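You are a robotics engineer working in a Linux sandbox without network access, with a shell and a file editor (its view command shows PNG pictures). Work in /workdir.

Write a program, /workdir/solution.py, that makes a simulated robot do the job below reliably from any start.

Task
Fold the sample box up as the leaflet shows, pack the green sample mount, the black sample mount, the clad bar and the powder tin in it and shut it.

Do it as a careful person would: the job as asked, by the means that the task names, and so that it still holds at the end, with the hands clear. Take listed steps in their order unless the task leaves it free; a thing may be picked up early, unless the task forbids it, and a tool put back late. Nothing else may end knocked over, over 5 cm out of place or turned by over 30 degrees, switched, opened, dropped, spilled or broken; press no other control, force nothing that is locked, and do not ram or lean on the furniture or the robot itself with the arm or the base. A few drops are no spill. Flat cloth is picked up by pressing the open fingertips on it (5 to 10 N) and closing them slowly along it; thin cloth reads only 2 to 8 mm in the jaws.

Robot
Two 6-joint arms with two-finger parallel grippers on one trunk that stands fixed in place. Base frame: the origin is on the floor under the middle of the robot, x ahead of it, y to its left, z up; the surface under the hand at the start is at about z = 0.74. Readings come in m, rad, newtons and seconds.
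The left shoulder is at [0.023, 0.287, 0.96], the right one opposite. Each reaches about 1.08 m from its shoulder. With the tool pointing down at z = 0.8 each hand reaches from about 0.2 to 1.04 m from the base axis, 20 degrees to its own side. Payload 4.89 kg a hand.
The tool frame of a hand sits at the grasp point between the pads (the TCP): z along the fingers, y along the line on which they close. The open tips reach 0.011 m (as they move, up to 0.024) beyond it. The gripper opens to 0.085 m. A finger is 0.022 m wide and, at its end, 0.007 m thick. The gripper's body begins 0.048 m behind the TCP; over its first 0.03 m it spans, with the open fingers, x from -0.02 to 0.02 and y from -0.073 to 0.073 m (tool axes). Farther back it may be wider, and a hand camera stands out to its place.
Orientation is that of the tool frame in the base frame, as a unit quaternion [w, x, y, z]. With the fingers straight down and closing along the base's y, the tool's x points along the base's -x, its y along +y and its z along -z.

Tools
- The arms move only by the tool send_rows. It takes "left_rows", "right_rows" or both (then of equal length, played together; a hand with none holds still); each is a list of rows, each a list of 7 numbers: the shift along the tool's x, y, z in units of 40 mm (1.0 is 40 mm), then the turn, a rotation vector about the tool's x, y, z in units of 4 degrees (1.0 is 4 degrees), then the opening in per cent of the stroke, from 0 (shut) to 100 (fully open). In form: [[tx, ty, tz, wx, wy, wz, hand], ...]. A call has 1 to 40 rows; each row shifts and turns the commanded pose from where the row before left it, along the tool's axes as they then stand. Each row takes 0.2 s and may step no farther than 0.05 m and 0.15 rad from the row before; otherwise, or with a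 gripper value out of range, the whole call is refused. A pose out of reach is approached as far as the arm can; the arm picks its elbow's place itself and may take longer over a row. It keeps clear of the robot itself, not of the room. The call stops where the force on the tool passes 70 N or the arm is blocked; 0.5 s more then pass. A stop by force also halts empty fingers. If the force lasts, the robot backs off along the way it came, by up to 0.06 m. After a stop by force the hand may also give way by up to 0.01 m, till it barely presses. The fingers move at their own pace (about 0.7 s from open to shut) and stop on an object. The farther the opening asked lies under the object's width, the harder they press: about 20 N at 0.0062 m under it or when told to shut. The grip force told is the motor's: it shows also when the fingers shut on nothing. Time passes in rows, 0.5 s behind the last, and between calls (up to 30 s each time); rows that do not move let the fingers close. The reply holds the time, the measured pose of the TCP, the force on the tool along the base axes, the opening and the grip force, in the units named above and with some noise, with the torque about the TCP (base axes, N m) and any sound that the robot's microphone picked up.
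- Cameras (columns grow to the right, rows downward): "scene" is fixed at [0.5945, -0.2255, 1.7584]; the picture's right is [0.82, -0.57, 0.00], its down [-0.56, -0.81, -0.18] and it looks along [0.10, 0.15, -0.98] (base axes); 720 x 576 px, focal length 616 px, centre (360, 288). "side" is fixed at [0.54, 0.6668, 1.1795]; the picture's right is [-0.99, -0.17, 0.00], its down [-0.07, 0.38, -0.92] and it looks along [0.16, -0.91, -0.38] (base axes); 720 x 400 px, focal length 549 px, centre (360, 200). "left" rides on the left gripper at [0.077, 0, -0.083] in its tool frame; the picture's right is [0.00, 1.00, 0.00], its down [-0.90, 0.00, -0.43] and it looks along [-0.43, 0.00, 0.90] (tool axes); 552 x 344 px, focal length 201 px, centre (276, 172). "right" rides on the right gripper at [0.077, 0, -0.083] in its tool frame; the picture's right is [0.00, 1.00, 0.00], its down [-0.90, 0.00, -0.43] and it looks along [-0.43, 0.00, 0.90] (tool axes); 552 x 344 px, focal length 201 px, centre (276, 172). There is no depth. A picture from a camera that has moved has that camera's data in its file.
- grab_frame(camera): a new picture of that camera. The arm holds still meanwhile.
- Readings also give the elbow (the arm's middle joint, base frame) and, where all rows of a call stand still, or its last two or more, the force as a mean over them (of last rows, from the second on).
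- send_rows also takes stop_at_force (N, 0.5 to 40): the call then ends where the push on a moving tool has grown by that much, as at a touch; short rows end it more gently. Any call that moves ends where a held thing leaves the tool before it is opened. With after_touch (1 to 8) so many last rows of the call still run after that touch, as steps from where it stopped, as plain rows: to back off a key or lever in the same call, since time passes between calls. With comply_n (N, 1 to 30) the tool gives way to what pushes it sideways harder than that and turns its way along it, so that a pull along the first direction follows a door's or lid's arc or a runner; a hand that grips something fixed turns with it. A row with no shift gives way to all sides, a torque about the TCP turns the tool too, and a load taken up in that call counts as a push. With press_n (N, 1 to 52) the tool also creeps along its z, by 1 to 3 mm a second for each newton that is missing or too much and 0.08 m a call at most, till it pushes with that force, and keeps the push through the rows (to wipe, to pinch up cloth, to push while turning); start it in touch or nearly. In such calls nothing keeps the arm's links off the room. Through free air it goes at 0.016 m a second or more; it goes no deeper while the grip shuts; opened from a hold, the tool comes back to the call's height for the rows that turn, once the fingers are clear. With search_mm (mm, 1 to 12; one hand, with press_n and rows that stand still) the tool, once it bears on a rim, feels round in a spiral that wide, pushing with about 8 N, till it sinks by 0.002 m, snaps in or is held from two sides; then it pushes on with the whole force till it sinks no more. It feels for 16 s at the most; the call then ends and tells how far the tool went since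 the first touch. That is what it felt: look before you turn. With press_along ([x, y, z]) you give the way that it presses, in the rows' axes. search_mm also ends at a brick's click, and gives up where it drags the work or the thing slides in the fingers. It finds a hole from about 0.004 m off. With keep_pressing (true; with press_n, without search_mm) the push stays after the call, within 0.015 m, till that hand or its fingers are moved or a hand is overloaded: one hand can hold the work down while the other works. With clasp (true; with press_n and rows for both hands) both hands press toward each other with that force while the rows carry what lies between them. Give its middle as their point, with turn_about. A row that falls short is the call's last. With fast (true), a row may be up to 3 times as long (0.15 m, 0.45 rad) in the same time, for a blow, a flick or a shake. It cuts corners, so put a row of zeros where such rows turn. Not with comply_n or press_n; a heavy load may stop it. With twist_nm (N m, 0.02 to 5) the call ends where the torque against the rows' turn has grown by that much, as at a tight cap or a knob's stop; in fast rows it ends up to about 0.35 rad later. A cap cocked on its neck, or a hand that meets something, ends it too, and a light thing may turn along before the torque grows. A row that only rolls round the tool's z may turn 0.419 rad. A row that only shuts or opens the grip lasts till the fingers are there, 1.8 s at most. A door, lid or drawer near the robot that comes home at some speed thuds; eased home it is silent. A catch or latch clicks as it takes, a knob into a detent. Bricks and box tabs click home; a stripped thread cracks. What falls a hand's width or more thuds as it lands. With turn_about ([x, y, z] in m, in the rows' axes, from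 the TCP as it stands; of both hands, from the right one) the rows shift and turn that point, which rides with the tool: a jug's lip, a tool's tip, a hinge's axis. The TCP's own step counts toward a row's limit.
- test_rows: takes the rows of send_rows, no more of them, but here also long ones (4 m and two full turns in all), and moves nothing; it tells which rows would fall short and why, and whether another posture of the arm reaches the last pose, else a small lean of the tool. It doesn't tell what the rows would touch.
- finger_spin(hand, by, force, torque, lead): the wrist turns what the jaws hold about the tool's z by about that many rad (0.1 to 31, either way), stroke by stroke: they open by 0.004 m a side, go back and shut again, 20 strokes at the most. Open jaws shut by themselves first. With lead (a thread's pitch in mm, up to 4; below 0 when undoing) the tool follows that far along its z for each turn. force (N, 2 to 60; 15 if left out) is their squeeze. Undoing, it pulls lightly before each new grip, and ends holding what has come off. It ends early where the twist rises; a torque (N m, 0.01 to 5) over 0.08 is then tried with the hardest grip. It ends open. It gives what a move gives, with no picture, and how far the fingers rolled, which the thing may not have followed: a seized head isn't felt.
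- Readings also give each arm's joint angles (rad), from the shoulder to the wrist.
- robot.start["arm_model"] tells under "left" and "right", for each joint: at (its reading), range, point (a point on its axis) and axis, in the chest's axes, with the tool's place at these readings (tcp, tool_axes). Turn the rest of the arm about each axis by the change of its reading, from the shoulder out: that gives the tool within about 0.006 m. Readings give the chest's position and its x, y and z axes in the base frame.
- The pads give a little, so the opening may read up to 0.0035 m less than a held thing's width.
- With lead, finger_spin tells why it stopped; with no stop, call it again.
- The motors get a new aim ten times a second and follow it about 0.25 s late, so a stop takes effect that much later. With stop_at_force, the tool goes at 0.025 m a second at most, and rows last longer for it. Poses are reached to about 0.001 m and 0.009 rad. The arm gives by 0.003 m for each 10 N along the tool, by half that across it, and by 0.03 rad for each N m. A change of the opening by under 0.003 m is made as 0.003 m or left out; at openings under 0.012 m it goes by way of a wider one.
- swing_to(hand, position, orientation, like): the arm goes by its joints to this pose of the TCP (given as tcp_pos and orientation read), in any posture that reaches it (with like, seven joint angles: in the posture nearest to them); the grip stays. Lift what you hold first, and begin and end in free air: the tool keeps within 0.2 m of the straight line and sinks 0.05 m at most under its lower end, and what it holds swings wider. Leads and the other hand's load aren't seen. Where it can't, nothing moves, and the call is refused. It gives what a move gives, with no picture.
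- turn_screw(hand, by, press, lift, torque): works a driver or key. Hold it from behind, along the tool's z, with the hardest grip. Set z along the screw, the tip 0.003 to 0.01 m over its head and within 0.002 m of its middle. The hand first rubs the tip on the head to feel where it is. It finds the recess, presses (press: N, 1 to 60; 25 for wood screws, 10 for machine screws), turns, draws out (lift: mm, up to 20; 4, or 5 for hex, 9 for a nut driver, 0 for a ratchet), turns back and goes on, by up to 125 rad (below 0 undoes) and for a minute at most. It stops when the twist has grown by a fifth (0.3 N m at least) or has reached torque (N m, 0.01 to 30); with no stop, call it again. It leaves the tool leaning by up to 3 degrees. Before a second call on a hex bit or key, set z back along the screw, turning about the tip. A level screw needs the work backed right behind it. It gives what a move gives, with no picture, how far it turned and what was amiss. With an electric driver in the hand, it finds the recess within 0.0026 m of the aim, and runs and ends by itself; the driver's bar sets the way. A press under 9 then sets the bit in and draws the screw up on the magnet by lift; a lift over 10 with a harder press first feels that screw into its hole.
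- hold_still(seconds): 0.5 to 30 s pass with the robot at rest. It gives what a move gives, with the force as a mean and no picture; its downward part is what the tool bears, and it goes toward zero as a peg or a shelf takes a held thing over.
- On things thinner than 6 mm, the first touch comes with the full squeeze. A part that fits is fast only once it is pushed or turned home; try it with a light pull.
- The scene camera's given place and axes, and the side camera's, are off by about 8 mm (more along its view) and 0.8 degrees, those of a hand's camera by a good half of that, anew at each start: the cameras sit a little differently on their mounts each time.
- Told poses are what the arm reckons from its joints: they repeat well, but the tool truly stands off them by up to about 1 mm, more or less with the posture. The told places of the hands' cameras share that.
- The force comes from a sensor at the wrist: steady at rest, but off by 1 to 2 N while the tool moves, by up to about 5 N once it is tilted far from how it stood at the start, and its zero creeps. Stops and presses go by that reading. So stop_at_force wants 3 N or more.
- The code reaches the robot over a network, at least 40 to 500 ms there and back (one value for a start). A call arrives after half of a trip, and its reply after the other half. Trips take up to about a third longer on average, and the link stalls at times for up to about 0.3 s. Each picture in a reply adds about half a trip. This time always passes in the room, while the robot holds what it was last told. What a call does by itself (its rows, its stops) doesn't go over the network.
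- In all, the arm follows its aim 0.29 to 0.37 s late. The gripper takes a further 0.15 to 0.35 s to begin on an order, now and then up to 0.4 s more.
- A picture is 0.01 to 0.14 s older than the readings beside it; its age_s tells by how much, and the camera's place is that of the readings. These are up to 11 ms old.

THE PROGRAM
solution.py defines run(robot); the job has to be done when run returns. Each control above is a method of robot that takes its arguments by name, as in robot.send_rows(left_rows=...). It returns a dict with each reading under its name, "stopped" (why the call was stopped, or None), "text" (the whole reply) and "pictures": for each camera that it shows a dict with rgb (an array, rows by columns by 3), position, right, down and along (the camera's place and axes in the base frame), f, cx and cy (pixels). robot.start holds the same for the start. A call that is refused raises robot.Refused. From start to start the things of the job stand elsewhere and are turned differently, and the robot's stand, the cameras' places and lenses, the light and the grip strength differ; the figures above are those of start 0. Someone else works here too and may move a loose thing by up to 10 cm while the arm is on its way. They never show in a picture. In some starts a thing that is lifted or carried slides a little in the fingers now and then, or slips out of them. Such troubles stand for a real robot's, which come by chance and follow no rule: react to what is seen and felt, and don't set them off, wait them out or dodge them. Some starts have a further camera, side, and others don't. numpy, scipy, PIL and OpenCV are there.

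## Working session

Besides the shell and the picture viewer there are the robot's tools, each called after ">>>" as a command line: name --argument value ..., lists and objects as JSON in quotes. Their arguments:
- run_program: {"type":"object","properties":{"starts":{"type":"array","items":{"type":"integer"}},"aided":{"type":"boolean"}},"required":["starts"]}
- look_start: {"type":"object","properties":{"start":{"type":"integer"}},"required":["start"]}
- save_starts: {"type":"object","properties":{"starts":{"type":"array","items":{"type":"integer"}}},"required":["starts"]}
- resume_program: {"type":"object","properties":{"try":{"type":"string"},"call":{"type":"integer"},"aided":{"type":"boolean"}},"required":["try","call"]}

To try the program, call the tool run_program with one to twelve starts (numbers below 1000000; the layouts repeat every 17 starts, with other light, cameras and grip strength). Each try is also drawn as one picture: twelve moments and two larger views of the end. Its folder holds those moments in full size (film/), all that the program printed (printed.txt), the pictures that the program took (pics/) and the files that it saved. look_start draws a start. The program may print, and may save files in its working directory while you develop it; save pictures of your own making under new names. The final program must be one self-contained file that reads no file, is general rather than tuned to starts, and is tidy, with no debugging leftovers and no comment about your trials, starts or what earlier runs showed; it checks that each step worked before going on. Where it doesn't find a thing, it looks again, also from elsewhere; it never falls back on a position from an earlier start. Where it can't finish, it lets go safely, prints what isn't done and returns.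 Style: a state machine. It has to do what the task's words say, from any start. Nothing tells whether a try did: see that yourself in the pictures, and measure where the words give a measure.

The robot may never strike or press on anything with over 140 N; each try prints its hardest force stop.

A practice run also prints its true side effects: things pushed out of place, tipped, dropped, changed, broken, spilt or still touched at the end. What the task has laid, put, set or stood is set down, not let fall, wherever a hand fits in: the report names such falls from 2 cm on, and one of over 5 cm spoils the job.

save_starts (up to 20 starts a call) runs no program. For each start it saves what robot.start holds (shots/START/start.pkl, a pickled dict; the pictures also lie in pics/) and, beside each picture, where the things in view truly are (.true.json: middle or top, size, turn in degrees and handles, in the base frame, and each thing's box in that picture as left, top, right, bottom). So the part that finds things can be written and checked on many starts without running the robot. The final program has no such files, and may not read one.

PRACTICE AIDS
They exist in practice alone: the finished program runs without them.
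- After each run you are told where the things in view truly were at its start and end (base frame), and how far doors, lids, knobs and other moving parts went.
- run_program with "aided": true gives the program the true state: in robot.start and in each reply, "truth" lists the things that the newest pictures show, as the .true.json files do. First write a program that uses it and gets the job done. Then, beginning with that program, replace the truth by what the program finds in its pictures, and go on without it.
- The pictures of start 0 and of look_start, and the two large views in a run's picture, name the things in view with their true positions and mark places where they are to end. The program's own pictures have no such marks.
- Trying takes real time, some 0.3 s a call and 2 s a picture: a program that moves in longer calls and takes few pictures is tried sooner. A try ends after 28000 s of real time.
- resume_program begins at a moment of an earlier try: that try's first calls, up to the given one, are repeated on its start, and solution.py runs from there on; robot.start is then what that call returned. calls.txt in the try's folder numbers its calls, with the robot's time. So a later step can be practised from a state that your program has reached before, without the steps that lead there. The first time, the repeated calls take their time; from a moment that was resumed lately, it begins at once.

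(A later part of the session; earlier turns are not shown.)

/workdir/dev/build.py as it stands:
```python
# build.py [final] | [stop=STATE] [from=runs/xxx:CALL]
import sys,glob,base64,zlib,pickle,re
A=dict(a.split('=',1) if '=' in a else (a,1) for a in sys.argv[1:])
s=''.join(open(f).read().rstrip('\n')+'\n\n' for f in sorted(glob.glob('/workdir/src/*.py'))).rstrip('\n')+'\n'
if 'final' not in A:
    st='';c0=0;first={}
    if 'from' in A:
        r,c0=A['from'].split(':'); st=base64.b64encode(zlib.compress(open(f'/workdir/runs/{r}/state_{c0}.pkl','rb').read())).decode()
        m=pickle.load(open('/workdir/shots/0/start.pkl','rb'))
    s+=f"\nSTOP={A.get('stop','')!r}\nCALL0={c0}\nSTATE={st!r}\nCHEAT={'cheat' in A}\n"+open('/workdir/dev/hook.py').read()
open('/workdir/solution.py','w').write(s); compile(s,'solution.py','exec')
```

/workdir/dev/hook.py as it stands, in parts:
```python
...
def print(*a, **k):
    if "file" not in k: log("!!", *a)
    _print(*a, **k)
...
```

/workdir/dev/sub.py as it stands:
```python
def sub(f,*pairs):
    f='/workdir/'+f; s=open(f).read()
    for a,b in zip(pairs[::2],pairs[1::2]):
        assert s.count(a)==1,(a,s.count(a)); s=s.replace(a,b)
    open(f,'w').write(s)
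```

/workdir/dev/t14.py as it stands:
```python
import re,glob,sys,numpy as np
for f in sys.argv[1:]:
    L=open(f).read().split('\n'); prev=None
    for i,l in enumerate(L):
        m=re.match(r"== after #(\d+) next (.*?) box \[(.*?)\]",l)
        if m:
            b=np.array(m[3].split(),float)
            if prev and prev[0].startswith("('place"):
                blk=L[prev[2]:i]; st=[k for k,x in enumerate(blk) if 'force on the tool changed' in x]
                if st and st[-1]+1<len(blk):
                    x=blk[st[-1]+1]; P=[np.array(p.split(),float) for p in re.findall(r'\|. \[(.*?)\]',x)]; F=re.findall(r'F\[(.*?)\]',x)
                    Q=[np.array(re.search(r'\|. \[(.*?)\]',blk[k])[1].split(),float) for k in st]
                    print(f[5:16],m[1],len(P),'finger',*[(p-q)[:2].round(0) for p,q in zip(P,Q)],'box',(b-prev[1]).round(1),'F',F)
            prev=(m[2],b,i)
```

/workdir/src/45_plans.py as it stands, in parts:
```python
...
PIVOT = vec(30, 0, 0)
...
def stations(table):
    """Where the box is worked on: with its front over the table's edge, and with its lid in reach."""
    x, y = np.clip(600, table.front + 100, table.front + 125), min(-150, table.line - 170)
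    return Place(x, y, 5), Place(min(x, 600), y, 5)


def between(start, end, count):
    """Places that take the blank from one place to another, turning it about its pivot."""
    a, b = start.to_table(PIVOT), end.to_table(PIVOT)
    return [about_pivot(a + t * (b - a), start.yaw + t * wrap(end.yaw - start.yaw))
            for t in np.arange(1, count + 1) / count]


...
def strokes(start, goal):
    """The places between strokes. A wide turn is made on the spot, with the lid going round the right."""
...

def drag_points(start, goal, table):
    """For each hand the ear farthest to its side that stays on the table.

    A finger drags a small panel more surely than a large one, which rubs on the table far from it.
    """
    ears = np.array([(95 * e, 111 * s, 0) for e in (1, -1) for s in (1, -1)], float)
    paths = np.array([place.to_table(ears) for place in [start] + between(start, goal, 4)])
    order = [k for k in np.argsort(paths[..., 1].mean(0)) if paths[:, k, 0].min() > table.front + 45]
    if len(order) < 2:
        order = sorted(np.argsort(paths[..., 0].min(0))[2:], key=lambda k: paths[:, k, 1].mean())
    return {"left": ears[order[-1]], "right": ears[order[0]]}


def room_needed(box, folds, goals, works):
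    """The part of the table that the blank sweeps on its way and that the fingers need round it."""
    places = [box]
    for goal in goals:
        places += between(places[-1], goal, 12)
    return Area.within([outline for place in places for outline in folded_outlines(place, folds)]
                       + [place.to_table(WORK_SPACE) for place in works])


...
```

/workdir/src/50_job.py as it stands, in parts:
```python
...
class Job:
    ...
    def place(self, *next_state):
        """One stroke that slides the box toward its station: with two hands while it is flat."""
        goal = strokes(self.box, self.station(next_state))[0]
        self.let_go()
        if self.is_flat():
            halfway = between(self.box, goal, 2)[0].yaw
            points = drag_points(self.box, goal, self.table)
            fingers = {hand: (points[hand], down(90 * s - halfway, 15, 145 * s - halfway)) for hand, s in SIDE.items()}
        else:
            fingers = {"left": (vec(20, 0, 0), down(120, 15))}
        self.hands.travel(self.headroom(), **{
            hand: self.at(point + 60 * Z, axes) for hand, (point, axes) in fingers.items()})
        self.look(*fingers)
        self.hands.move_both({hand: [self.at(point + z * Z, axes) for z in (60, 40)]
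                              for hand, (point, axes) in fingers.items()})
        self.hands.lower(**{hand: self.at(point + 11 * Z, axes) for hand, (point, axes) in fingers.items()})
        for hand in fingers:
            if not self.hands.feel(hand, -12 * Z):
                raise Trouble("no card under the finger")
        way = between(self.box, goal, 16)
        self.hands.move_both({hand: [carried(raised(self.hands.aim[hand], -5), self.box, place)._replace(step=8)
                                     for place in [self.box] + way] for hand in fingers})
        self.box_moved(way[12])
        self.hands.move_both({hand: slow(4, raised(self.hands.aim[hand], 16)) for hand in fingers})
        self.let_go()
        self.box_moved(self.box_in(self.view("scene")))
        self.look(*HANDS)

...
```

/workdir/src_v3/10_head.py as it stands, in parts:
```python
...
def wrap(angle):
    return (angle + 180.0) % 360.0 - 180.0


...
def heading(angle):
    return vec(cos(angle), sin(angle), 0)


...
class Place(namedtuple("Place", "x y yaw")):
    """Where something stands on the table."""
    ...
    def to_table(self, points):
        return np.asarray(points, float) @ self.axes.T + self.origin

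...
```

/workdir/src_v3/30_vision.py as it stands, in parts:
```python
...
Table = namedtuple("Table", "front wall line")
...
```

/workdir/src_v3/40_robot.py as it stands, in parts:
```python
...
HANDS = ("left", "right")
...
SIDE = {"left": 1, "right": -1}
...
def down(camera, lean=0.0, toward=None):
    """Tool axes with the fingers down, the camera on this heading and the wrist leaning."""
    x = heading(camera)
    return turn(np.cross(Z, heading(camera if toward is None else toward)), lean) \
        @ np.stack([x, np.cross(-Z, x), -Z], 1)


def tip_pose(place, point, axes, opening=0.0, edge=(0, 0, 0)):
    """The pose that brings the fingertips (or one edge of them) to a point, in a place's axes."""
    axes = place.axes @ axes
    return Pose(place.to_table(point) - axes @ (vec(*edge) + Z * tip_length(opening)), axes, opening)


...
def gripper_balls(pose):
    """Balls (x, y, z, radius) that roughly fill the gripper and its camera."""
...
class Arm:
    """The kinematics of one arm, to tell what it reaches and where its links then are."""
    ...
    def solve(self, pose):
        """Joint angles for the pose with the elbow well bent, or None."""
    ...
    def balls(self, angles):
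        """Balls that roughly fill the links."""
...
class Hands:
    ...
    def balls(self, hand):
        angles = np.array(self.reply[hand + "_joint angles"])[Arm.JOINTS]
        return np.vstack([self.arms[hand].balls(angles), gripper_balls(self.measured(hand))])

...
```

```bash
cd /workdir && python3 - <<'E'
import sys,pickle; sys.path.insert(0,'/workdir')
import json,glob,numpy as np
src=''.join(open(f).read() for f in sorted(glob.glob('/workdir/src/*.py'))); exec(src)
for s in range(17):
    st0=pickle.load(open(f'shots/{s}/start.pkl','rb')); arms={h:Arm(st0,h) for h in HANDS}
    f=sorted(glob.glob(f'/workdir/shots/{s}/pics/*scene*.true.json'))[0]
    T=json.load(open(f)); T=T if isinstance(T,list) else T.get('things',T); T={t['name']:t for t in T}
    b=T['sample box']; c=T['outer cone'].get('centre') or T['outer cone']['top']
    table=Table(1000*c[0]-230,1000*c[1]-230-680,1000*c[1]-230)
    box=Place(b['centre'][0]*1000,b['centre'][1]*1000,wrap(b['yaw']+90))
    print(s,np.round(table),np.round(box),st0['chest position'])
    goal=stations(table)[0]
    while True:
        st=strokes(box,goal); g=st[0]; P=drag_points(box,g,table); halfway=between(box,g,2)[0].yaw; out=[]
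        for h,sg in SIDE.items():
            for pl in (box,g):
              for z in (0,60):
                p=tip_pose(pl,P[h]+z*Z,down(90*sg-halfway,15,145*sg-halfway)); a=arms[h].solve(p)
                out.append(None if a is None else (round(a[2],2), round((lambda B:(B[:,1]-B[:,3]).min())(np.vstack([arms[h].balls(a),gripper_balls(p)]))-table.wall) if h=='right' else ''))
        print('    ',out)
        box=g
        if len(st)==1: break
E
```

```text
0 [ 500. -595.   85.] [ 695. -121.    8.] [0.0, 0.0002, 0.9599]
     [(np.float64(1.3), ''), (np.float64(1.29), ''), (np.float64(1.52), ''), (np.float64(1.51), ''), (np.float64(1.5), 136), (np.float64(1.49), 135), (np.float64(1.86), 121), (np.float64(1.84), 121)]
1 [ 500. -595.   85.] [ 729. -149.    2.] [-0.0, 0.0001, 0.96]
     [(np.float64(1.04), ''), (np.float64(1.02), ''), (np.float64(1.52), ''), (np.float64(1.51), ''), (np.float64(1.45), 118), (np.float64(1.44), 118), (np.float64(1.86), 119), (np.float64(1.84), 119)]
2 [ 550. -645.   35.] [ 758. -214.  -22.] [0.0002, 0.0001, 0.9599]
     [None, None, (np.float64(1.36), ''), (np.float64(1.35), ''), (np.float64(1.6), 98), (np.float64(1.58), 98), (np.float64(1.68), 160), (np.float64(1.66), 160)]
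3 [ 550. -695.  -15.] [ 736. -228.    7.] [-0.0001, 0.0001, 0.9601]
     [(np.float64(0.84), ''), (np.float64(0.82), ''), (np.float64(1.28), ''), (np.float64(1.27), ''), (np.float64(1.42), 156), (np.float64(1.4), 156), (np.float64(1.72), 192), (np.float64(1.71), 192)]
4 [ 400. -645.   35.] [ 664. -212.  178.] [-0.0, 0.0001, 0.96]
     [(np.float64(1.66), ''), (np.float64(1.65), ''), (np.float64(1.93), ''), (np.float64(1.91), ''), (np.float64(1.73), 109), (np.float64(1.72), 109), (np.float64(1.97), 141), (np.float64(1.95), 141)]
     [(np.float64(1.43), ''), (np.float64(1.42), ''), (np.float64(1.86), ''), (np.float64(1.84), ''), (np.float64(2.5), 169), (np.float64(2.48), 169), (np.float64(2.18), 121), (np.float64(2.16), 121)]
     [(np.float64(1.04), ''), (np.float64(1.03), ''), (np.float64(1.53), ''), (np.float64(1.51), ''), (np.float64(2.24), 156), (np.float64(2.22), 156), (np.float64(1.91), 169), (np.float64(1.89), 169)]
     [(np.float64(1.54), ''), (np.float64(1.53), ''), (np.float64(1.92), ''), (np.float64(1.91), ''), (np.float64(2.56), 189), (np.float64(2.53), 180), (np.float64(2.34), 122), (np.float64(2.32), 122)]
     [(np.float64(1.29), ''), (np.float64(1.27), ''), (np.float64(1.7), ''), (np.float64(1.68), ''), (np.float64(2.4), 155), (np.float64(2.38), 155), (np.float64(2.04), 155), (np.float64(2.02), 155)]
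5 [ 500. -595.   85.] [ 685. -215.  -19.] [-0.0, -0.0, 0.96]
     [(np.float64(0.74), ''), (np.float64(0.71), ''), (np.float64(1.51), ''), (np.float64(1.5), ''), (np.float64(1.81), 49), (np.float64(1.8), 49), (np.float64(1.84), 111), (np.float64(1.82), 111)]
6 [ 500. -645.   35.] [ 663. -213.   21.] [-0.0002, 0.0, 0.9602]
     [(np.float64(1.33), ''), (np.float64(1.32), ''), (np.float64(1.52), ''), (np.float64(1.5), ''), (np.float64(1.58), 138), (np.float64(1.56), 138), (np.float64(1.87), 175), (np.float64(1.85), 175)]
7 [ 400. -595.   85.] [ 620. -109.  -27.] [0.0001, 0.0, 0.9601]
     [(np.float64(1.24), ''), (np.float64(1.22), ''), (np.float64(1.71), ''), (np.float64(1.7), ''), (np.float64(2.02), 130), (np.float64(2.0), 128), (np.float64(2.06), 109), (np.float64(2.04), 109)]
8 [ 400. -595.   85.] [ 570. -135.   13.] [-0.0, 0.0001, 0.9602]
     [(np.float64(1.7), ''), (np.float64(1.69), ''), (np.float64(1.73), ''), (np.float64(1.71), ''), (np.float64(1.88), 133), (np.float64(1.87), 132), (np.float64(2.09), 123), (np.float64(2.07), 123)]
9 [ 500. -595.   85.] [ 664. -183.  -30.] [0.0001, 0.0001, 0.9602]
     [(np.float64(0.8), ''), (np.float64(0.78), ''), (np.float64(1.51), ''), (np.float64(1.49), ''), (np.float64(1.96), 75), (np.float64(1.94), 75), (np.float64(1.83), 107), (np.float64(1.81), 107)]
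10 [ 400. -695.  -15.] [ 613. -225.   26.] [-0.0, 0.0, 0.9602]
     [(np.float64(1.49), ''), (np.float64(1.48), ''), (np.float64(1.65), ''), (np.float64(1.63), ''), (np.float64(1.72), 186), (np.float64(1.71), 186), (np.float64(2.11), 201), (np.float64(2.1), 201)]
11 [ 400. -695.  -15.] [ 579. -287.  -14.] [-0.0, 0.0002, 0.9602]
     [(np.float64(1.01), ''), (np.float64(1.0), ''), (np.float64(1.64), ''), (np.float64(1.62), ''), (np.float64(2.1), 101), (np.float64(2.08), 101), (np.float64(2.09), 186), (np.float64(2.07), 186)]
12 [ 400. -645.   35.] [ 562. -190.   25.] [-0.0002, 0.0, 0.9599]
     [(np.float64(1.7), ''), (np.float64(1.68), ''), (np.float64(1.73), ''), (np.float64(1.71), ''), (np.float64(1.87), 164), (np.float64(1.85), 164), (np.float64(2.09), 176), (np.float64(2.07), 176)]
13 [ 500. -595.   85.] [ 713. -140.    3.] [-0.0, 0.0, 0.96]
     [(np.float64(1.14), ''), (np.float64(1.12), ''), (np.float64(1.52), ''), (np.float64(1.51), ''), (np.float64(1.5), 125), (np.float64(1.48), 125), (np.float64(1.86), 119), (np.float64(1.84), 119)]
14 [ 450. -645.   35.] [ 666. -235.  -29.] [-0.0, 0.0, 0.96]
     [(np.float64(0.58), ''), (np.float64(0.55), ''), (np.float64(1.58), ''), (np.float64(1.56), ''), (np.float64(1.96), 84), (np.float64(1.94), 84), (np.float64(1.91), 158), (np.float64(1.89), 158)]
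15 [ 550. -645.   35.] [ 731. -256.    8.] [-0.0001, 0.0001, 0.9601]
     [(np.float64(0.78), ''), (np.float64(0.76), ''), (np.float64(1.37), ''), (np.float64(1.35), ''), (np.float64(1.44), 84), (np.float64(1.42), 84), (np.float64(1.7), 171), (np.float64(1.69), 171)]
16 [ 500. -595.   85.] [ 736. -145.   27.] [0.0001, 0.0001, 0.96]
     [(np.float64(1.3), ''), (np.float64(1.29), ''), (np.float64(1.52), ''), (np.float64(1.5), ''), (np.float64(1.21), 140), (np.float64(1.19), 139), (np.float64(1.87), 127), (np.float64(1.86), 126)]
```

>>> resume_program --try "045_start24" --call 0 --aided true

```text
refused: call: 1 to 252 in that try
```

```bash
cd /workdir && python3 - <<'E'
exec(open('dev/sub.py').read())
s=open('src/45_plans.py').read()
a=s.index('def drag_points'); b=s.index('def room_needed')
s=s[:a]+'''def drag_grips(start, goal, table, arms):
    """Where and how each hand presses on the flat blank to drag it.

    A large panel rubs on the table far from the finger and is hard to turn, so the ears come first.
    """
    halfway = between(start, goal, 2)[0].yaw
    axes = {hand: down(90 * s - halfway, 15, 145 * s - halfway) for hand, s in SIDE.items()}
    ears = np.array([(95 * e, 111 * s, 0) for e in (1, -1) for s in (1, -1)], float)
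    paths = np.array([place.to_table(ears) for place in [start] + between(start, goal, 4)])
    ears = [ears[k] for k in np.argsort(paths[..., 1].mean(0)) if paths[:, k, 0].min() > table.front + 45]
    if len(ears) > 1:
        grips = {"left": (ears[-1], axes["left"]), "right": (ears[0], axes["right"])}
        angles = [arms[hand].solve(tip_pose(place, *grips[hand])) for hand in HANDS for place in (start, goal)]
        if all(a is not None and a[2] > 0.7 for a in angles):
            return grips
    return {hand: (PIVOT + heading(90 * s - halfway) * 105, axes[hand]) for hand, s in SIDE.items()}


'''+s[b:]
open('src/45_plans.py','w').write(s)
sub('src/50_job.py','''            halfway = between(self.box, goal, 2)[0].yaw
            points = drag_points(self.box, goal, self.table)
            fingers = {hand: (points[hand], down(90 * s - halfway, 15, 145 * s - halfway)) for hand, s in SIDE.items()}''','''            fingers = drag_grips(self.box, goal, self.table, self.hands.arms)''')
E
python3 dev/build.py stop=crease
```

```text
(no output)
```

>>> run_program --starts '[24,26,4,2,5,14]' --aided true

```text
start 24: the program ran to its end; ended at 112 s after 57 calls; force stops 0; side effects: none; picture: runs/046_start24/film.png
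truly, at the start (base frame, m): sample box middle [0.62, -0.109, 0.741], turned -117.0 degrees; green sample mount middle [0.599, 0.182, 0.75], turned -162.0 degrees; sample box inside top [0.621, -0.109, 0.743], turned -117.0 degrees; black sample mount middle [0.584, 0.111, 0.75], turned -168.0 degrees; clad bar middle [0.468, -0.339, 0.749], turned 64.0 degrees; powder tin middle [0.492, -0.478, 0.752], turned -54.0 degrees; outer cone middle [0.63, 0.315, 0.876], turned -90.0 degrees; union nut middle [0.63, 0.315, 0.839], turned -90.0 degrees; scrap tray middle [0.71, 0.16, 0.752], turned -90.0 degrees; sample box left front ear middle [0.584, 0.035, 0.741], turned to 0.0 degrees (shut 90.0, open 0.0); sample box left side middle [0.671, -0.01, 0.741], turned to 0.0 degrees (shut 90.0, open 0.0); head leaflet middle [0.919, 0.315, 0.873], turned -90.0 degrees; sample box right back ear middle [0.654, -0.251, 0.741], turned to 0.0 degrees (shut 90.0, open 0.0); sample box right side middle [0.569, -0.207, 0.741], turned to 0.0 degrees (shut 90.0, open 0.0); sample box left back ear middle [0.755, -0.054, 0.741], turned to 0.0 degrees (shut 90.0, open 0.0); sample box front wall middle [0.534, -0.064, 0.741], turned to -0.0 degrees (shut 90.0, open 0.0)
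truly, at the end (base frame, m): sample box middle [0.525, -0.148, 0.742], turned -86.0 degrees; green sample mount middle [0.599, 0.182, 0.75], turned -162.0 degrees; sample box inside top [0.527, -0.148, 0.743], turned -86.0 degrees; black sample mount middle [0.584, 0.111, 0.75], turned -168.0 degrees; clad bar middle [0.467, -0.37, 0.749], turned 63.0 degrees; powder tin middle [0.492, -0.478, 0.752], turned -54.0 degrees; sample box right side middle [0.533, -0.259, 0.742], turned to -0.0 degrees (shut 90.0, open 0.0); sample box left side middle [0.517, -0.037, 0.742], turned to -0.0 degrees (shut 90.0, open 0.0); sample box left back ear middle [0.613, -0.031, 0.742], turned to 0.0 degrees (shut 90.0, open 0.0); sample box right back ear middle [0.628, -0.252, 0.742], turned to 0.0 degrees (shut 90.0, open 0.0); sample box right front ear middle [0.436, -0.266, 0.742], turned to 0.0 degrees (shut 90.0, open 0.0); sample box left front ear middle [0.42, -0.044, 0.742], turned to 0.0 degrees (shut 90.0, open 0.0); sample box left lid wing middle [0.707, -0.034, 0.742], turned to 0.0 degrees (shut 90.0, open 0.0); scrap tray middle [0.71, 0.16, 0.752], turned -90.0 degrees; sample box right lid wing middle [0.722, -0.236, 0.742], turned to 0.0 degrees (shut 90.0, open 0.0); sample box back wall middle [0.621, -0.141, 0.742], turned to -0.0 degrees (shut 90.0, open 0.0)
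truly, parts that move: sample box left front ear turns from 90 (shut) to 0 (open) degrees: 0 at the start, 0 to 0 on the way, 0 at the end; sample box left side turns from 90 (shut) to 0 (open) degrees: 0 at the start, -0.1 to 0 on the way, -0 at the end; sample box right back ear turns from 90 (shut) to 0 (open) degrees: 0 at the start, 0 to 0 on the way, 0 at the end; sample box right side turns from 90 (shut) to 0 (open) degrees: 0 at the start, -0.1 to 0 on the way, -0 at the end; sample box left back ear turns from 90 (shut) to 0 (open) degrees: 0 at the start, 0 to 0.6 on the way, 0 at the end; sample box front wall turns from 90 (shut) to 0 (open) degrees: -0 at the start, -0 to -0 on the way, -0 at the end; sample box right front ear turns from 90 (shut) to 0 (open) degrees: 0 at the start, 0 to 0 on the way, 0 at the end; sample box inner wall turns from 90 (shut) to 0 (open) degrees: 0 at the start, 0 to 0 on the way, 0 at the end

start 26: the program ran to its end; ended at 94 s after 41 calls; force stops 0; side effects: none; picture: runs/046_start26/film.png
truly, at the start (base frame, m): sample box middle [0.664, -0.183, 0.741], turned -120.0 degrees; green sample mount middle [0.681, 0.133, 0.75], turned 155.0 degrees; sample box inside top [0.665, -0.184, 0.743], turned -120.0 degrees; black sample mount middle [0.72, 0.017, 0.75], turned 121.0 degrees; clad bar middle [0.635, -0.487, 0.749], turned 34.0 degrees; powder tin middle [0.598, -0.376, 0.752], turned 55.0 degrees; sample box left front ear middle [0.634, -0.039, 0.741], turned to 0.0 degrees (shut 90.0, open 0.0); sample box right front ear middle [0.524, -0.232, 0.741], turned to 0.0 degrees (shut 90.0, open 0.0); sample box inner wall middle [0.54, -0.113, 0.741], turned to 0.0 degrees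 (shut 90.0, open 0.0); sample box wall top middle [0.56, -0.124, 0.741], turned to 0.0 degrees (shut 90.0, open 0.0); sample box right side middle [0.609, -0.28, 0.741], turned to 0.0 degrees (shut 90.0, open 0.0); sample box front wall middle [0.58, -0.136, 0.741], turned to -0.0 degrees (shut 90.0, open 0.0); sample box left side middle [0.719, -0.087, 0.741], turned to 0.0 degrees (shut 90.0, open 0.0); outer cone middle [0.73, 0.315, 0.876], turned -90.0 degrees; sample box right back ear middle [0.692, -0.327, 0.741], turned to 0.0 degrees (shut 90.0, open 0.0); union nut middle [0.73, 0.315, 0.839], turned -90.0 degrees
truly, at the end (base frame, m): sample box middle [0.606, -0.15, 0.742], turned -87.0 degrees; green sample mount middle [0.681, 0.133, 0.75], turned 155.0 degrees; sample box inside top [0.608, -0.15, 0.743], turned -87.0 degrees; black sample mount middle [0.719, 0.061, 0.75], turned 121.0 degrees; clad bar middle [0.635, -0.487, 0.749], turned 34.0 degrees; powder tin middle [0.598, -0.376, 0.752], turned 55.0 degrees; sample box left side middle [0.601, -0.039, 0.742], turned to -0.0 degrees (shut 90.0, open 0.0); sample box left back ear middle [0.697, -0.035, 0.742], turned to 0.0 degrees (shut 90.0, open 0.0); sample box right side middle [0.611, -0.261, 0.742], turned to -0.0 degrees (shut 90.0, open 0.0); sample box right back ear middle [0.706, -0.257, 0.742], turned to 0.0 degrees (shut 90.0, open 0.0); sample box right front ear middle [0.514, -0.266, 0.742], turned to 0.0 degrees (shut 90.0, open 0.0); sample box left front ear middle [0.504, -0.044, 0.742], turned to 0.0 degrees (shut 90.0, open 0.0); sample box left lid wing middle [0.791, -0.04, 0.742], turned to 0.0 degrees (shut 90.0, open 0.0); sample box right lid wing middle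 [0.8, -0.243, 0.742], turned to 0.0 degrees (shut 90.0, open 0.0); sample box back wall middle [0.702, -0.146, 0.742], turned to -0.0 degrees (shut 90.0, open 0.0); scrap tray middle [0.81, 0.16, 0.752], turned -90.0 degrees
truly, parts that move: sample box left front ear turns from 90 (shut) to 0 (open) degrees: 0 at the start, 0 to 0 on the way, 0 at the end; sample box right front ear turns from 90 (shut) to 0 (open) degrees: 0 at the start, 0 to 0 on the way, 0 at the end; sample box inner wall turns from 90 (shut) to 0 (open) degrees: 0 at the start, 0 to 0 on the way, 0 at the end; sample box wall top turns from 90 (shut) to 0 (open) degrees: 0 at the start, 0 to 0 on the way, 0 at the end; sample box right side turns from 90 (shut) to 0 (open) degrees: 0 at the start, -0.1 to 0 on the way, -0 at the end; sample box front wall turns from 90 (shut) to 0 (open) degrees: -0 at the start, -0 to -0 on the way, -0 at the end; sample box left side turns from 90 (shut) to 0 (open) degrees: 0 at the start, -0.1 to 0 on the way, -0 at the end; sample box right back ear turns from 90 (shut) to 0 (open) degrees: 0 at the start, 0 to 0 on the way, 0 at the end

start 4: the program ran to its end; ended at 286 s after 146 calls; force stops 0; side effects: none; picture: runs/046_start4/film.png
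truly, at the start (base frame, m): sample box middle [0.664, -0.212, 0.742], turned 88.0 degrees; green sample mount middle [0.588, 0.11, 0.75], turned 97.0 degrees; sample box inside top [0.663, -0.212, 0.743], turned 88.0 degrees; black sample mount middle [0.634, -0.017, 0.75], turned -150.0 degrees; clad bar middle [0.612, -0.418, 0.749], turned -68.0 degrees; powder tin middle [0.741, -0.423, 0.752], turned -152.0 degrees; outer cone middle [0.63, 0.265, 0.876], turned -90.0 degrees; scrap tray middle [0.71, 0.11, 0.752], turned -90.0 degrees; union nut middle [0.63, 0.265, 0.839], turned -90.0 degrees; sample box right side middle [0.667, -0.101, 0.742], turned to -0.0 degrees (shut 90.0, open 0.0); sample box right back ear middle [0.572, -0.098, 0.742], turned to 0.0 degrees (shut 90.0, open 0.0); sample box right front ear middle [0.765, -0.104, 0.742], turned to -0.0 degrees (shut 90.0, open 0.0); sample box left lid wing middle [0.472, -0.308, 0.741], turned to 0.0 degrees (shut 90.0, open 0.0); sample box left back ear middle [0.566, -0.32, 0.742], turned to 0.0 degrees (shut 90.0, open 0.0); sample box right lid wing middle [0.477, -0.105, 0.741], turned to 0.0 degrees (shut 90.0, open 0.0); sample box left side middle [0.661, -0.323, 0.742], turned to -0.0 degrees (shut 90.0, open 0.0)
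truly, at the end (base frame, m): sample box middle [0.527, -0.148, 0.742], turned -89.0 degrees; green sample mount middle [0.588, 0.11, 0.75], turned 97.0 degrees; sample box inside top [0.528, -0.148, 0.743], turned -89.0 degrees; black sample mount middle [0.506, 0.086, 0.75], turned -150.0 degrees; clad bar middle [0.81, -0.37, 0.749], turned -69.0 degrees; powder tin middle [0.741, -0.423, 0.752], turned -152.0 degrees; sample box left side middle [0.524, -0.037, 0.742], turned to -0.1 degrees (shut 90.0, open 0.0); sample box right side middle [0.529, -0.259, 0.742], turned to -0.0 degrees (shut 90.0, open 0.0); sample box left back ear middle [0.62, -0.035, 0.742], turned to 0.1 degrees (shut 90.0, open 0.0); sample box right back ear middle [0.625, -0.256, 0.742], turned to -0.0 degrees (shut 90.0, open 0.0); sample box right front ear middle [0.432, -0.261, 0.742], turned to 0.3 degrees (shut 90.0, open 0.0); sample box left front ear middle [0.427, -0.039, 0.742], turned to 0.0 degrees (shut 90.0, open 0.0); scrap tray middle [0.71, 0.11, 0.752], turned -90.0 degrees; sample box left lid wing middle [0.714, -0.042, 0.742], turned to 0.1 degrees (shut 90.0, open 0.0); sample box right lid wing middle [0.719, -0.245, 0.742], turned to 0.0 degrees (shut 90.0, open 0.0); union nut middle [0.63, 0.265, 0.839], turned -90.0 degrees
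truly, parts that move: sample box right side turns from 90 (shut) to 0 (open) degrees: -0 at the start, -0.2 to -0 on the way, -0 at the end; sample box right back ear turns from 90 (shut) to 0 (open) degrees: 0 at the start, -0.2 to 0.2 on the way, -0 at the end; sample box right front ear turns from 90 (shut) to 0 (open) degrees: -0 at the start, -0 to 0.3 on the way, 0.3 at the end; sample box left lid wing turns from 90 (shut) to 0 (open) degrees: 0 at the start, 0 to 0.1 on the way, 0.1 at the end; sample box left back ear turns from 90 (shut) to 0 (open) degrees: 0 at the start, -0.1 to 0.2 on the way, 0.1 at the end; sample box right lid wing turns from 90 (shut) to 0 (open) degrees: 0 at the start, 0 to 0 on the way, 0 at the end; sample box left side turns from 90 (shut) to 0 (open) degrees: -0 at the start, -0.1 to 0.2 on the way, -0.1 at the end; sample box lid flap turns from 90 (shut) to 0 (open) degrees: -0 at the start, -0 to -0 on the way, -0 at the end

start 2: the program ran to its end; ended at 120 s after 57 calls; force stops 0; side effects: none; picture: runs/046_start2/film.png
truly, at the start (base frame, m): sample box middle [0.758, -0.214, 0.741], turned -112.0 degrees; green sample mount middle [0.767, 0.147, 0.75], turned 20.0 degrees; sample box inside top [0.759, -0.214, 0.743], turned -112.0 degrees; black sample mount middle [0.692, -0.015, 0.75], turned -55.0 degrees; clad bar middle [0.674, -0.387, 0.749], turned -23.0 degrees; powder tin middle [0.852, -0.468, 0.752], turned -11.0 degrees; outer cone middle [0.78, 0.265, 0.876], turned -90.0 degrees; union nut middle [0.78, 0.265, 0.839], turned -90.0 degrees; sample box left front ear middle [0.71, -0.074, 0.741], turned to 0.0 degrees (shut 90.0, open 0.0); sample box right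 front ear middle [0.625, -0.279, 0.741], turned to 0.0 degrees (shut 90.0, open 0.0); sample box inner wall middle [0.627, -0.16, 0.741], turned to 0.0 degrees (shut 90.0, open 0.0); sample box wall top middle [0.647, -0.168, 0.741], turned to 0.0 degrees (shut 90.0, open 0.0); sample box front wall middle [0.669, -0.177, 0.741], turned to -0.0 degrees (shut 90.0, open 0.0); scrap tray middle [0.86, 0.11, 0.752], turned -90.0 degrees; sample box left side middle [0.8, -0.111, 0.741], turned to 0.0 degrees (shut 90.0, open 0.0); sample box right side middle [0.715, -0.316, 0.741], turned to 0.0 degrees (shut 90.0, open 0.0)
truly, at the end (base frame, m): sample box middle [0.651, -0.15, 0.742], turned -86.0 degrees; green sample mount middle [0.767, 0.147, 0.75], turned 20.0 degrees; sample box inside top [0.653, -0.15, 0.743], turned -86.0 degrees; black sample mount middle [0.681, 0.057, 0.75], turned -55.0 degrees; clad bar middle [0.674, -0.387, 0.749], turned -23.0 degrees; powder tin middle [0.852, -0.468, 0.752], turned -11.0 degrees; sample box right side middle [0.659, -0.261, 0.742], turned to -0.0 degrees (shut 90.0, open 0.0); sample box left side middle [0.643, -0.039, 0.742], turned to -0.0 degrees (shut 90.0, open 0.0); sample box left back ear middle [0.739, -0.033, 0.742], turned to 0.0 degrees (shut 90.0, open 0.0); sample box right back ear middle [0.754, -0.254, 0.742], turned to -0.0 degrees (shut 90.0, open 0.0); sample box right front ear middle [0.561, -0.267, 0.742], turned to 0.3 degrees (shut 90.0, open 0.0); sample box left front ear middle [0.546, -0.046, 0.742], turned to 0.1 degrees (shut 90.0, open 0.0); sample box left lid wing middle [0.833, -0.035, 0.742], turned to 0.0 degrees (shut 90.0, open 0.0); scrap tray middle [0.86, 0.11, 0.752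], turned -90.0 degrees; sample box right lid wing middle [0.847, -0.238, 0.742], turned to 0.0 degrees (shut 90.0, open 0.0); sample box back wall middle [0.747, -0.143, 0.742], turned to -0.0 degrees (shut 90.0, open 0.0)
truly, parts that move: sample box left front ear turns from 90 (shut) to 0 (open) degrees: 0 at the start, 0 to 0.1 on the way, 0.1 at the end; sample box right front ear turns from 90 (shut) to 0 (open) degrees: 0 at the start, 0 to 0.3 on the way, 0.3 at the end; sample box inner wall turns from 90 (shut) to 0 (open) degrees: 0 at the start, 0 to 0 on the way, -0 at the end; sample box wall top turns from 90 (shut) to 0 (open) degrees: 0 at the start, 0 to 0 on the way, -0 at the end; sample box front wall turns from 90 (shut) to 0 (open) degrees: -0 at the start, -0 to -0 on the way, 0 at the end; sample box left side turns from 90 (shut) to 0 (open) degrees: 0 at the start, -0.1 to 0 on the way, -0 at the end; sample box right side turns from 90 (shut) to 0 (open) degrees: 0 at the start, -0.1 to 0 on the way, -0 at the end; sample box back wall turns from 90 (shut) to 0 (open) degrees: -0 at the start, -0 to -0 on the way, -0 at the end

start 5: the program ran to its end; ended at 121 s after 57 calls; force stops 0; side effects: none; picture: runs/046_start5/film.png
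truly, at the start (base frame, m): sample box middle [0.685, -0.215, 0.742], turned -109.0 degrees; green sample mount middle [0.681, 0.153, 0.75], turned 27.0 degrees; sample box inside top [0.687, -0.215, 0.743], turned -109.0 degrees; black sample mount middle [0.825, -0.027, 0.75], turned -129.0 degrees; clad bar middle [0.57, -0.438, 0.749], turned 141.0 degrees; powder tin middle [0.808, -0.469, 0.752], turned 65.0 degrees; sample box right front ear middle [0.557, -0.287, 0.742], turned to -0.0 degrees (shut 90.0, open 0.0); sample box inner wall middle [0.551, -0.168, 0.742], turned to 0.0 degrees (shut 90.0, open 0.0); sample box right side middle [0.649, -0.32, 0.742], turned to -0.0 degrees (shut 90.0, open 0.0); sample box wall top middle [0.573, -0.176, 0.742], turned to 0.0 degrees (shut 90.0, open 0.0); sample box front wall middle [0.594, -0.183, 0.742], turned to -0.0 degrees (shut 90.0, open 0.0); sample box left front ear middle [0.629, -0.078, 0.742], turned to -0.0 degrees (shut 90.0, open 0.0); outer cone middle [0.73, 0.315, 0.876], turned -90.0 degrees; sample box right back ear middle [0.739, -0.351, 0.742], turned to 0.0 degrees (shut 90.0, open 0.0); union nut middle [0.73, 0.315, 0.839], turned -90.0 degrees; sample box left side middle [0.722, -0.11, 0.742], turned to -0.0 degrees (shut 90.0, open 0.0)
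truly, at the end (base frame, m): sample box middle [0.603, -0.151, 0.742], turned -85.0 degrees; green sample mount middle [0.681, 0.153, 0.75], turned 27.0 degrees; sample box inside top [0.604, -0.151, 0.743], turned -85.0 degrees; black sample mount middle [0.713, 0.061, 0.75], turned -129.0 degrees; clad bar middle [0.57, -0.438, 0.749], turned 141.0 degrees; powder tin middle [0.808, -0.469, 0.752], turned 65.0 degrees; sample box right side middle [0.612, -0.262, 0.742], turned to -0.0 degrees (shut 90.0, open 0.0); sample box left side middle [0.594, -0.04, 0.742], turned to -0.0 degrees (shut 90.0, open 0.0); sample box left back ear middle [0.689, -0.033, 0.742], turned to 0.0 degrees (shut 90.0, open 0.0); sample box right back ear middle [0.707, -0.254, 0.742], turned to -0.0 degrees (shut 90.0, open 0.0); sample box right front ear middle [0.514, -0.269, 0.742], turned to 0.0 degrees (shut 90.0, open 0.0); sample box left front ear middle [0.497, -0.048, 0.742], turned to 0.0 degrees (shut 90.0, open 0.0); sample box left lid wing middle [0.784, -0.034, 0.742], turned to 0.0 degrees (shut 90.0, open 0.0); sample box right lid wing middle [0.8, -0.237, 0.742], turned to 0.0 degrees (shut 90.0, open 0.0); scrap tray middle [0.81, 0.16, 0.752], turned -90.0 degrees; sample box back wall middle [0.699, -0.143, 0.742], turned to -0.0 degrees (shut 90.0, open 0.0)
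truly, parts that move: sample box right front ear turns from 90 (shut) to 0 (open) degrees: -0 at the start, -0 to -0 on the way, 0 at the end; sample box inner wall turns from 90 (shut) to 0 (open) degrees: 0 at the start, 0 to 0 on the way, 0 at the end; sample box right side turns from 90 (shut) to 0 (open) degrees: -0 at the start, -0.1 to -0 on the way, -0 at the end; sample box wall top turns from 90 (shut) to 0 (open) degrees: 0 at the start, 0 to 0 on the way, 0 at the end; sample box front wall turns from 90 (shut) to 0 (open) degrees: -0 at the start, -0 to -0 on the way, -0 at the end; sample box left front ear turns from 90 (shut) to 0 (open) degrees: -0 at the start, -0 to -0 on the way, 0 at the end; sample box right back ear turns from 90 (shut) to 0 (open) degrees: 0 at the start, 0 to 0 on the way, -0 at the end; sample box left side turns from 90 (shut) to 0 (open) degrees: -0 at the start, -0.2 to -0 on the way, -0 at the end

start 14: the program ran to its end; ended at 150 s after 74 calls; force stops 0; side effects: none; picture: runs/046_start14/film.png
truly, at the start (base frame, m): sample box middle [0.666, -0.235, 0.741], turned -119.0 degrees; green sample mount middle [0.661, 0.084, 0.75], turned 90.0 degrees; sample box inside top [0.667, -0.236, 0.743], turned -119.0 degrees; black sample mount middle [0.604, -0.013, 0.75], turned 51.0 degrees; clad bar middle [0.574, -0.555, 0.749], turned -12.0 degrees; powder tin middle [0.662, -0.428, 0.752], turned -103.0 degrees; sample box left front ear middle [0.635, -0.09, 0.741], turned to 0.0 degrees (shut 90.0, open 0.0); outer cone middle [0.68, 0.265, 0.876], turned -90.0 degrees; scrap tray middle [0.76, 0.11, 0.752], turned -90.0 degrees; union nut middle [0.68, 0.265, 0.839], turned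 -90.0 degrees; sample box left side middle [0.72, -0.138, 0.741], turned to 0.0 degrees (shut 90.0, open 0.0); sample box right back ear middle [0.695, -0.378, 0.741], turned to 0.0 degrees (shut 90.0, open 0.0); sample box wall top middle [0.562, -0.176, 0.741], turned to 0.0 degrees (shut 90.0, open 0.0); sample box inner wall middle [0.542, -0.165, 0.741], turned to 0.0 degrees (shut 90.0, open 0.0); sample box front wall middle [0.582, -0.188, 0.741], turned to -0.0 degrees (shut 90.0, open 0.0); sample box right side middle [0.611, -0.332, 0.741], turned to 0.0 degrees (shut 90.0, open 0.0)
truly, at the end (base frame, m): sample box middle [0.577, -0.15, 0.742], turned -86.0 degrees; green sample mount middle [0.661, 0.084, 0.75], turned 90.0 degrees; sample box inside top [0.579, -0.15, 0.743], turned -86.0 degrees; black sample mount middle [0.574, 0.05, 0.75], turned 59.0 degrees; clad bar middle [0.574, -0.555, 0.749], turned -12.0 degrees; powder tin middle [0.662, -0.428, 0.752], turned -103.0 degrees; sample box right side middle [0.585, -0.261, 0.742], turned to -0.0 degrees (shut 90.0, open 0.0); sample box left side middle [0.569, -0.039, 0.742], turned to -0.0 degrees (shut 90.0, open 0.0); sample box left back ear middle [0.665, -0.033, 0.742], turned to 0.0 degrees (shut 90.0, open 0.0); sample box right back ear middle [0.68, -0.254, 0.742], turned to 0.0 degrees (shut 90.0, open 0.0); sample box right front ear middle [0.488, -0.267, 0.742], turned to 0.7 degrees (shut 90.0, open 0.0); scrap tray middle [0.76, 0.11, 0.752], turned -90.0 degrees; sample box left front ear middle [0.472, -0.046, 0.742], turned to 0.2 degrees (shut 90.0, open 0.0); sample box left lid wing middle [0.759, -0.036, 0.742], turned to 0.0 degrees (shut 90.0, open 0.0); union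 nut middle [0.68, 0.265, 0.839], turned -90.0 degrees; outer cone middle [0.68, 0.265, 0.876], turned -90.0 degrees
truly, parts that move: sample box left front ear turns from 90 (shut) to 0 (open) degrees: 0 at the start, 0 to 0.2 on the way, 0.2 at the end; sample box left side turns from 90 (shut) to 0 (open) degrees: 0 at the start, -0.1 to 0 on the way, -0 at the end; sample box right back ear turns from 90 (shut) to 0 (open) degrees: 0 at the start, 0 to 1.2 on the way, 0 at the end; sample box wall top turns from 90 (shut) to 0 (open) degrees: 0 at the start, 0 to 0 on the way, -0 at the end; sample box inner wall turns from 90 (shut) to 0 (open) degrees: 0 at the start, 0 to 0 on the way, -0 at the end; sample box front wall turns from 90 (shut) to 0 (open) degrees: -0 at the start, -0 to 0.3 on the way, 0.3 at the end; sample box right side turns from 90 (shut) to 0 (open) degrees: 0 at the start, -0.1 to 0 on the way, -0 at the end; sample box right front ear turns from 90 (shut) to 0 (open) degrees: 0 at the start, 0 to 0.7 on the way, 0.7 at the end
park black sample mount: the black sample mount slipped out of the fingers
```

```bash
cd /workdir && python3 dev/t14.py runs/046_*/log.txt; grep -h "^==\|!!" runs/046_start4/log.txt | cut -c1-120
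```

```text
046_start14 58 2 finger [-179.   15.] [-71.  75.] box [-68.6  79.9  26.1] F ['4 0 8', '3 -4 9']
046_start14 74 2 finger [-39.  16.] [-6. 17.] box [-20.    4.8   7.2] F ['4 0 8', '3 -5 10']
046_start2/ 41 2 finger [-172.   12.] [-80.  48.] box [-88.1  63.1  19.8] F ['3 0 8', '4 -3 10']
046_start2/ 57 2 finger [-35.  11.] [-6. 12.] box [-18.7   0.9   6.6] F ['3 0 6', '2 -5 8']
046_start24 41 2 finger [-138.  -48.] [-20. -14.] box [-85.4 -33.7  27.6] F ['4 3 8', '3 0 9']
046_start24 57 2 finger [-19.  -0.] [-1.  1.] box [-9.1 -5.8  3.6] F ['6 0 8', '0 -1 11']
046_start26 41 2 finger [-148.   32.] [-22.  70.] box [-57.5  32.6  32.1] F ['3 0 9', '2 -5 12']
046_start4/ 54 2 finger [ 81. -35.] [ 80. -36.] box [-68.8  32.2   0.3] F ['-4 1 8', '-5 2 10']
046_start4/ 70 2 finger [132. -63.] [-86.   6.] box [  -7.7   28.8 -319.8] F ['-3 -1 5', '5 3 14']
046_start4/ 86 2 finger [136. -61.] [-93.   7.] box [-5.9 28.2 34.7] F ['-3 1 6', '6 3 12']
046_start4/ 114 2 finger [ -16. -109.] [79. 46.] box [-36.8 -18.1  33.6] F ['-3 3 7', '-2 -4 12']
046_start4/ 130 2 finger [ -39. -104.] [58. 62.] box [ -9.8 -11.9  34.2] F ['-1 4 7', '-1 -5 13']
046_start4/ 146 2 finger [-113.   29.] [38. 89.] box [-9.6  4.5 39.7] F ['2 1 6', '0 -5 10']
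046_start5/ 41 2 finger [-154.   62.] [-64.  82.] box [-73.9  58.8  22. ] F ['1 0 6', '3 -3 9']
046_start5/ 57 2 finger [-13.  10.] [-4.  8.] box [-8.6  5.1  1.8] F ['2 -1 8', '3 -4 8']
== after #0 next ('survey',) box None cpu 1 true 
== after #13 next ('park', 'clad bar') box [ 663.9 -212.   178.5] cpu 11 true 
== after #25 next ('park', 'black sample mount') box [ 663.9 -212.   178.5] cpu 12 true 
== after #38 next ('place', 'crease', 'right side') box [ 663.9 -212.   178.5] cpu 13 true 
== after #54 next ('place', 'crease', 'right side') box [ 595.1 -179.8  178.8] cpu 15 true 
== after #70 next ('place', 'crease', 'right side') box [ 587.4 -151.  -141. ] cpu 16 true 
== after #86 next ('park', 'black sample mount') box [ 581.5 -122.8 -106.3] cpu 18 true 
== after #98 next ('place', 'crease', 'right side') box [ 581.6 -122.6 -106.2] cpu 19 true 
== after #114 next ('place', 'crease', 'right side') box [ 544.8 -140.7  -72.6] cpu 20 true lfe:1
== after #130 next ('place', 'crease', 'right side') box [ 535.  -152.6  -38.4] cpu 21 true 
== after #146 next ('crease', 'right side') box [ 525.4 -148.1    1.3] cpu 23 true 
```

```bash
cd /workdir && python3 dev/build.py final && wc -l solution.py && awk 'length>120' solution.py | wc -l; python3 -m pyflakes solution.py 2>&1 | head
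```

```text
1748 solution.py
5
python3.13: No module named pyflakes
```

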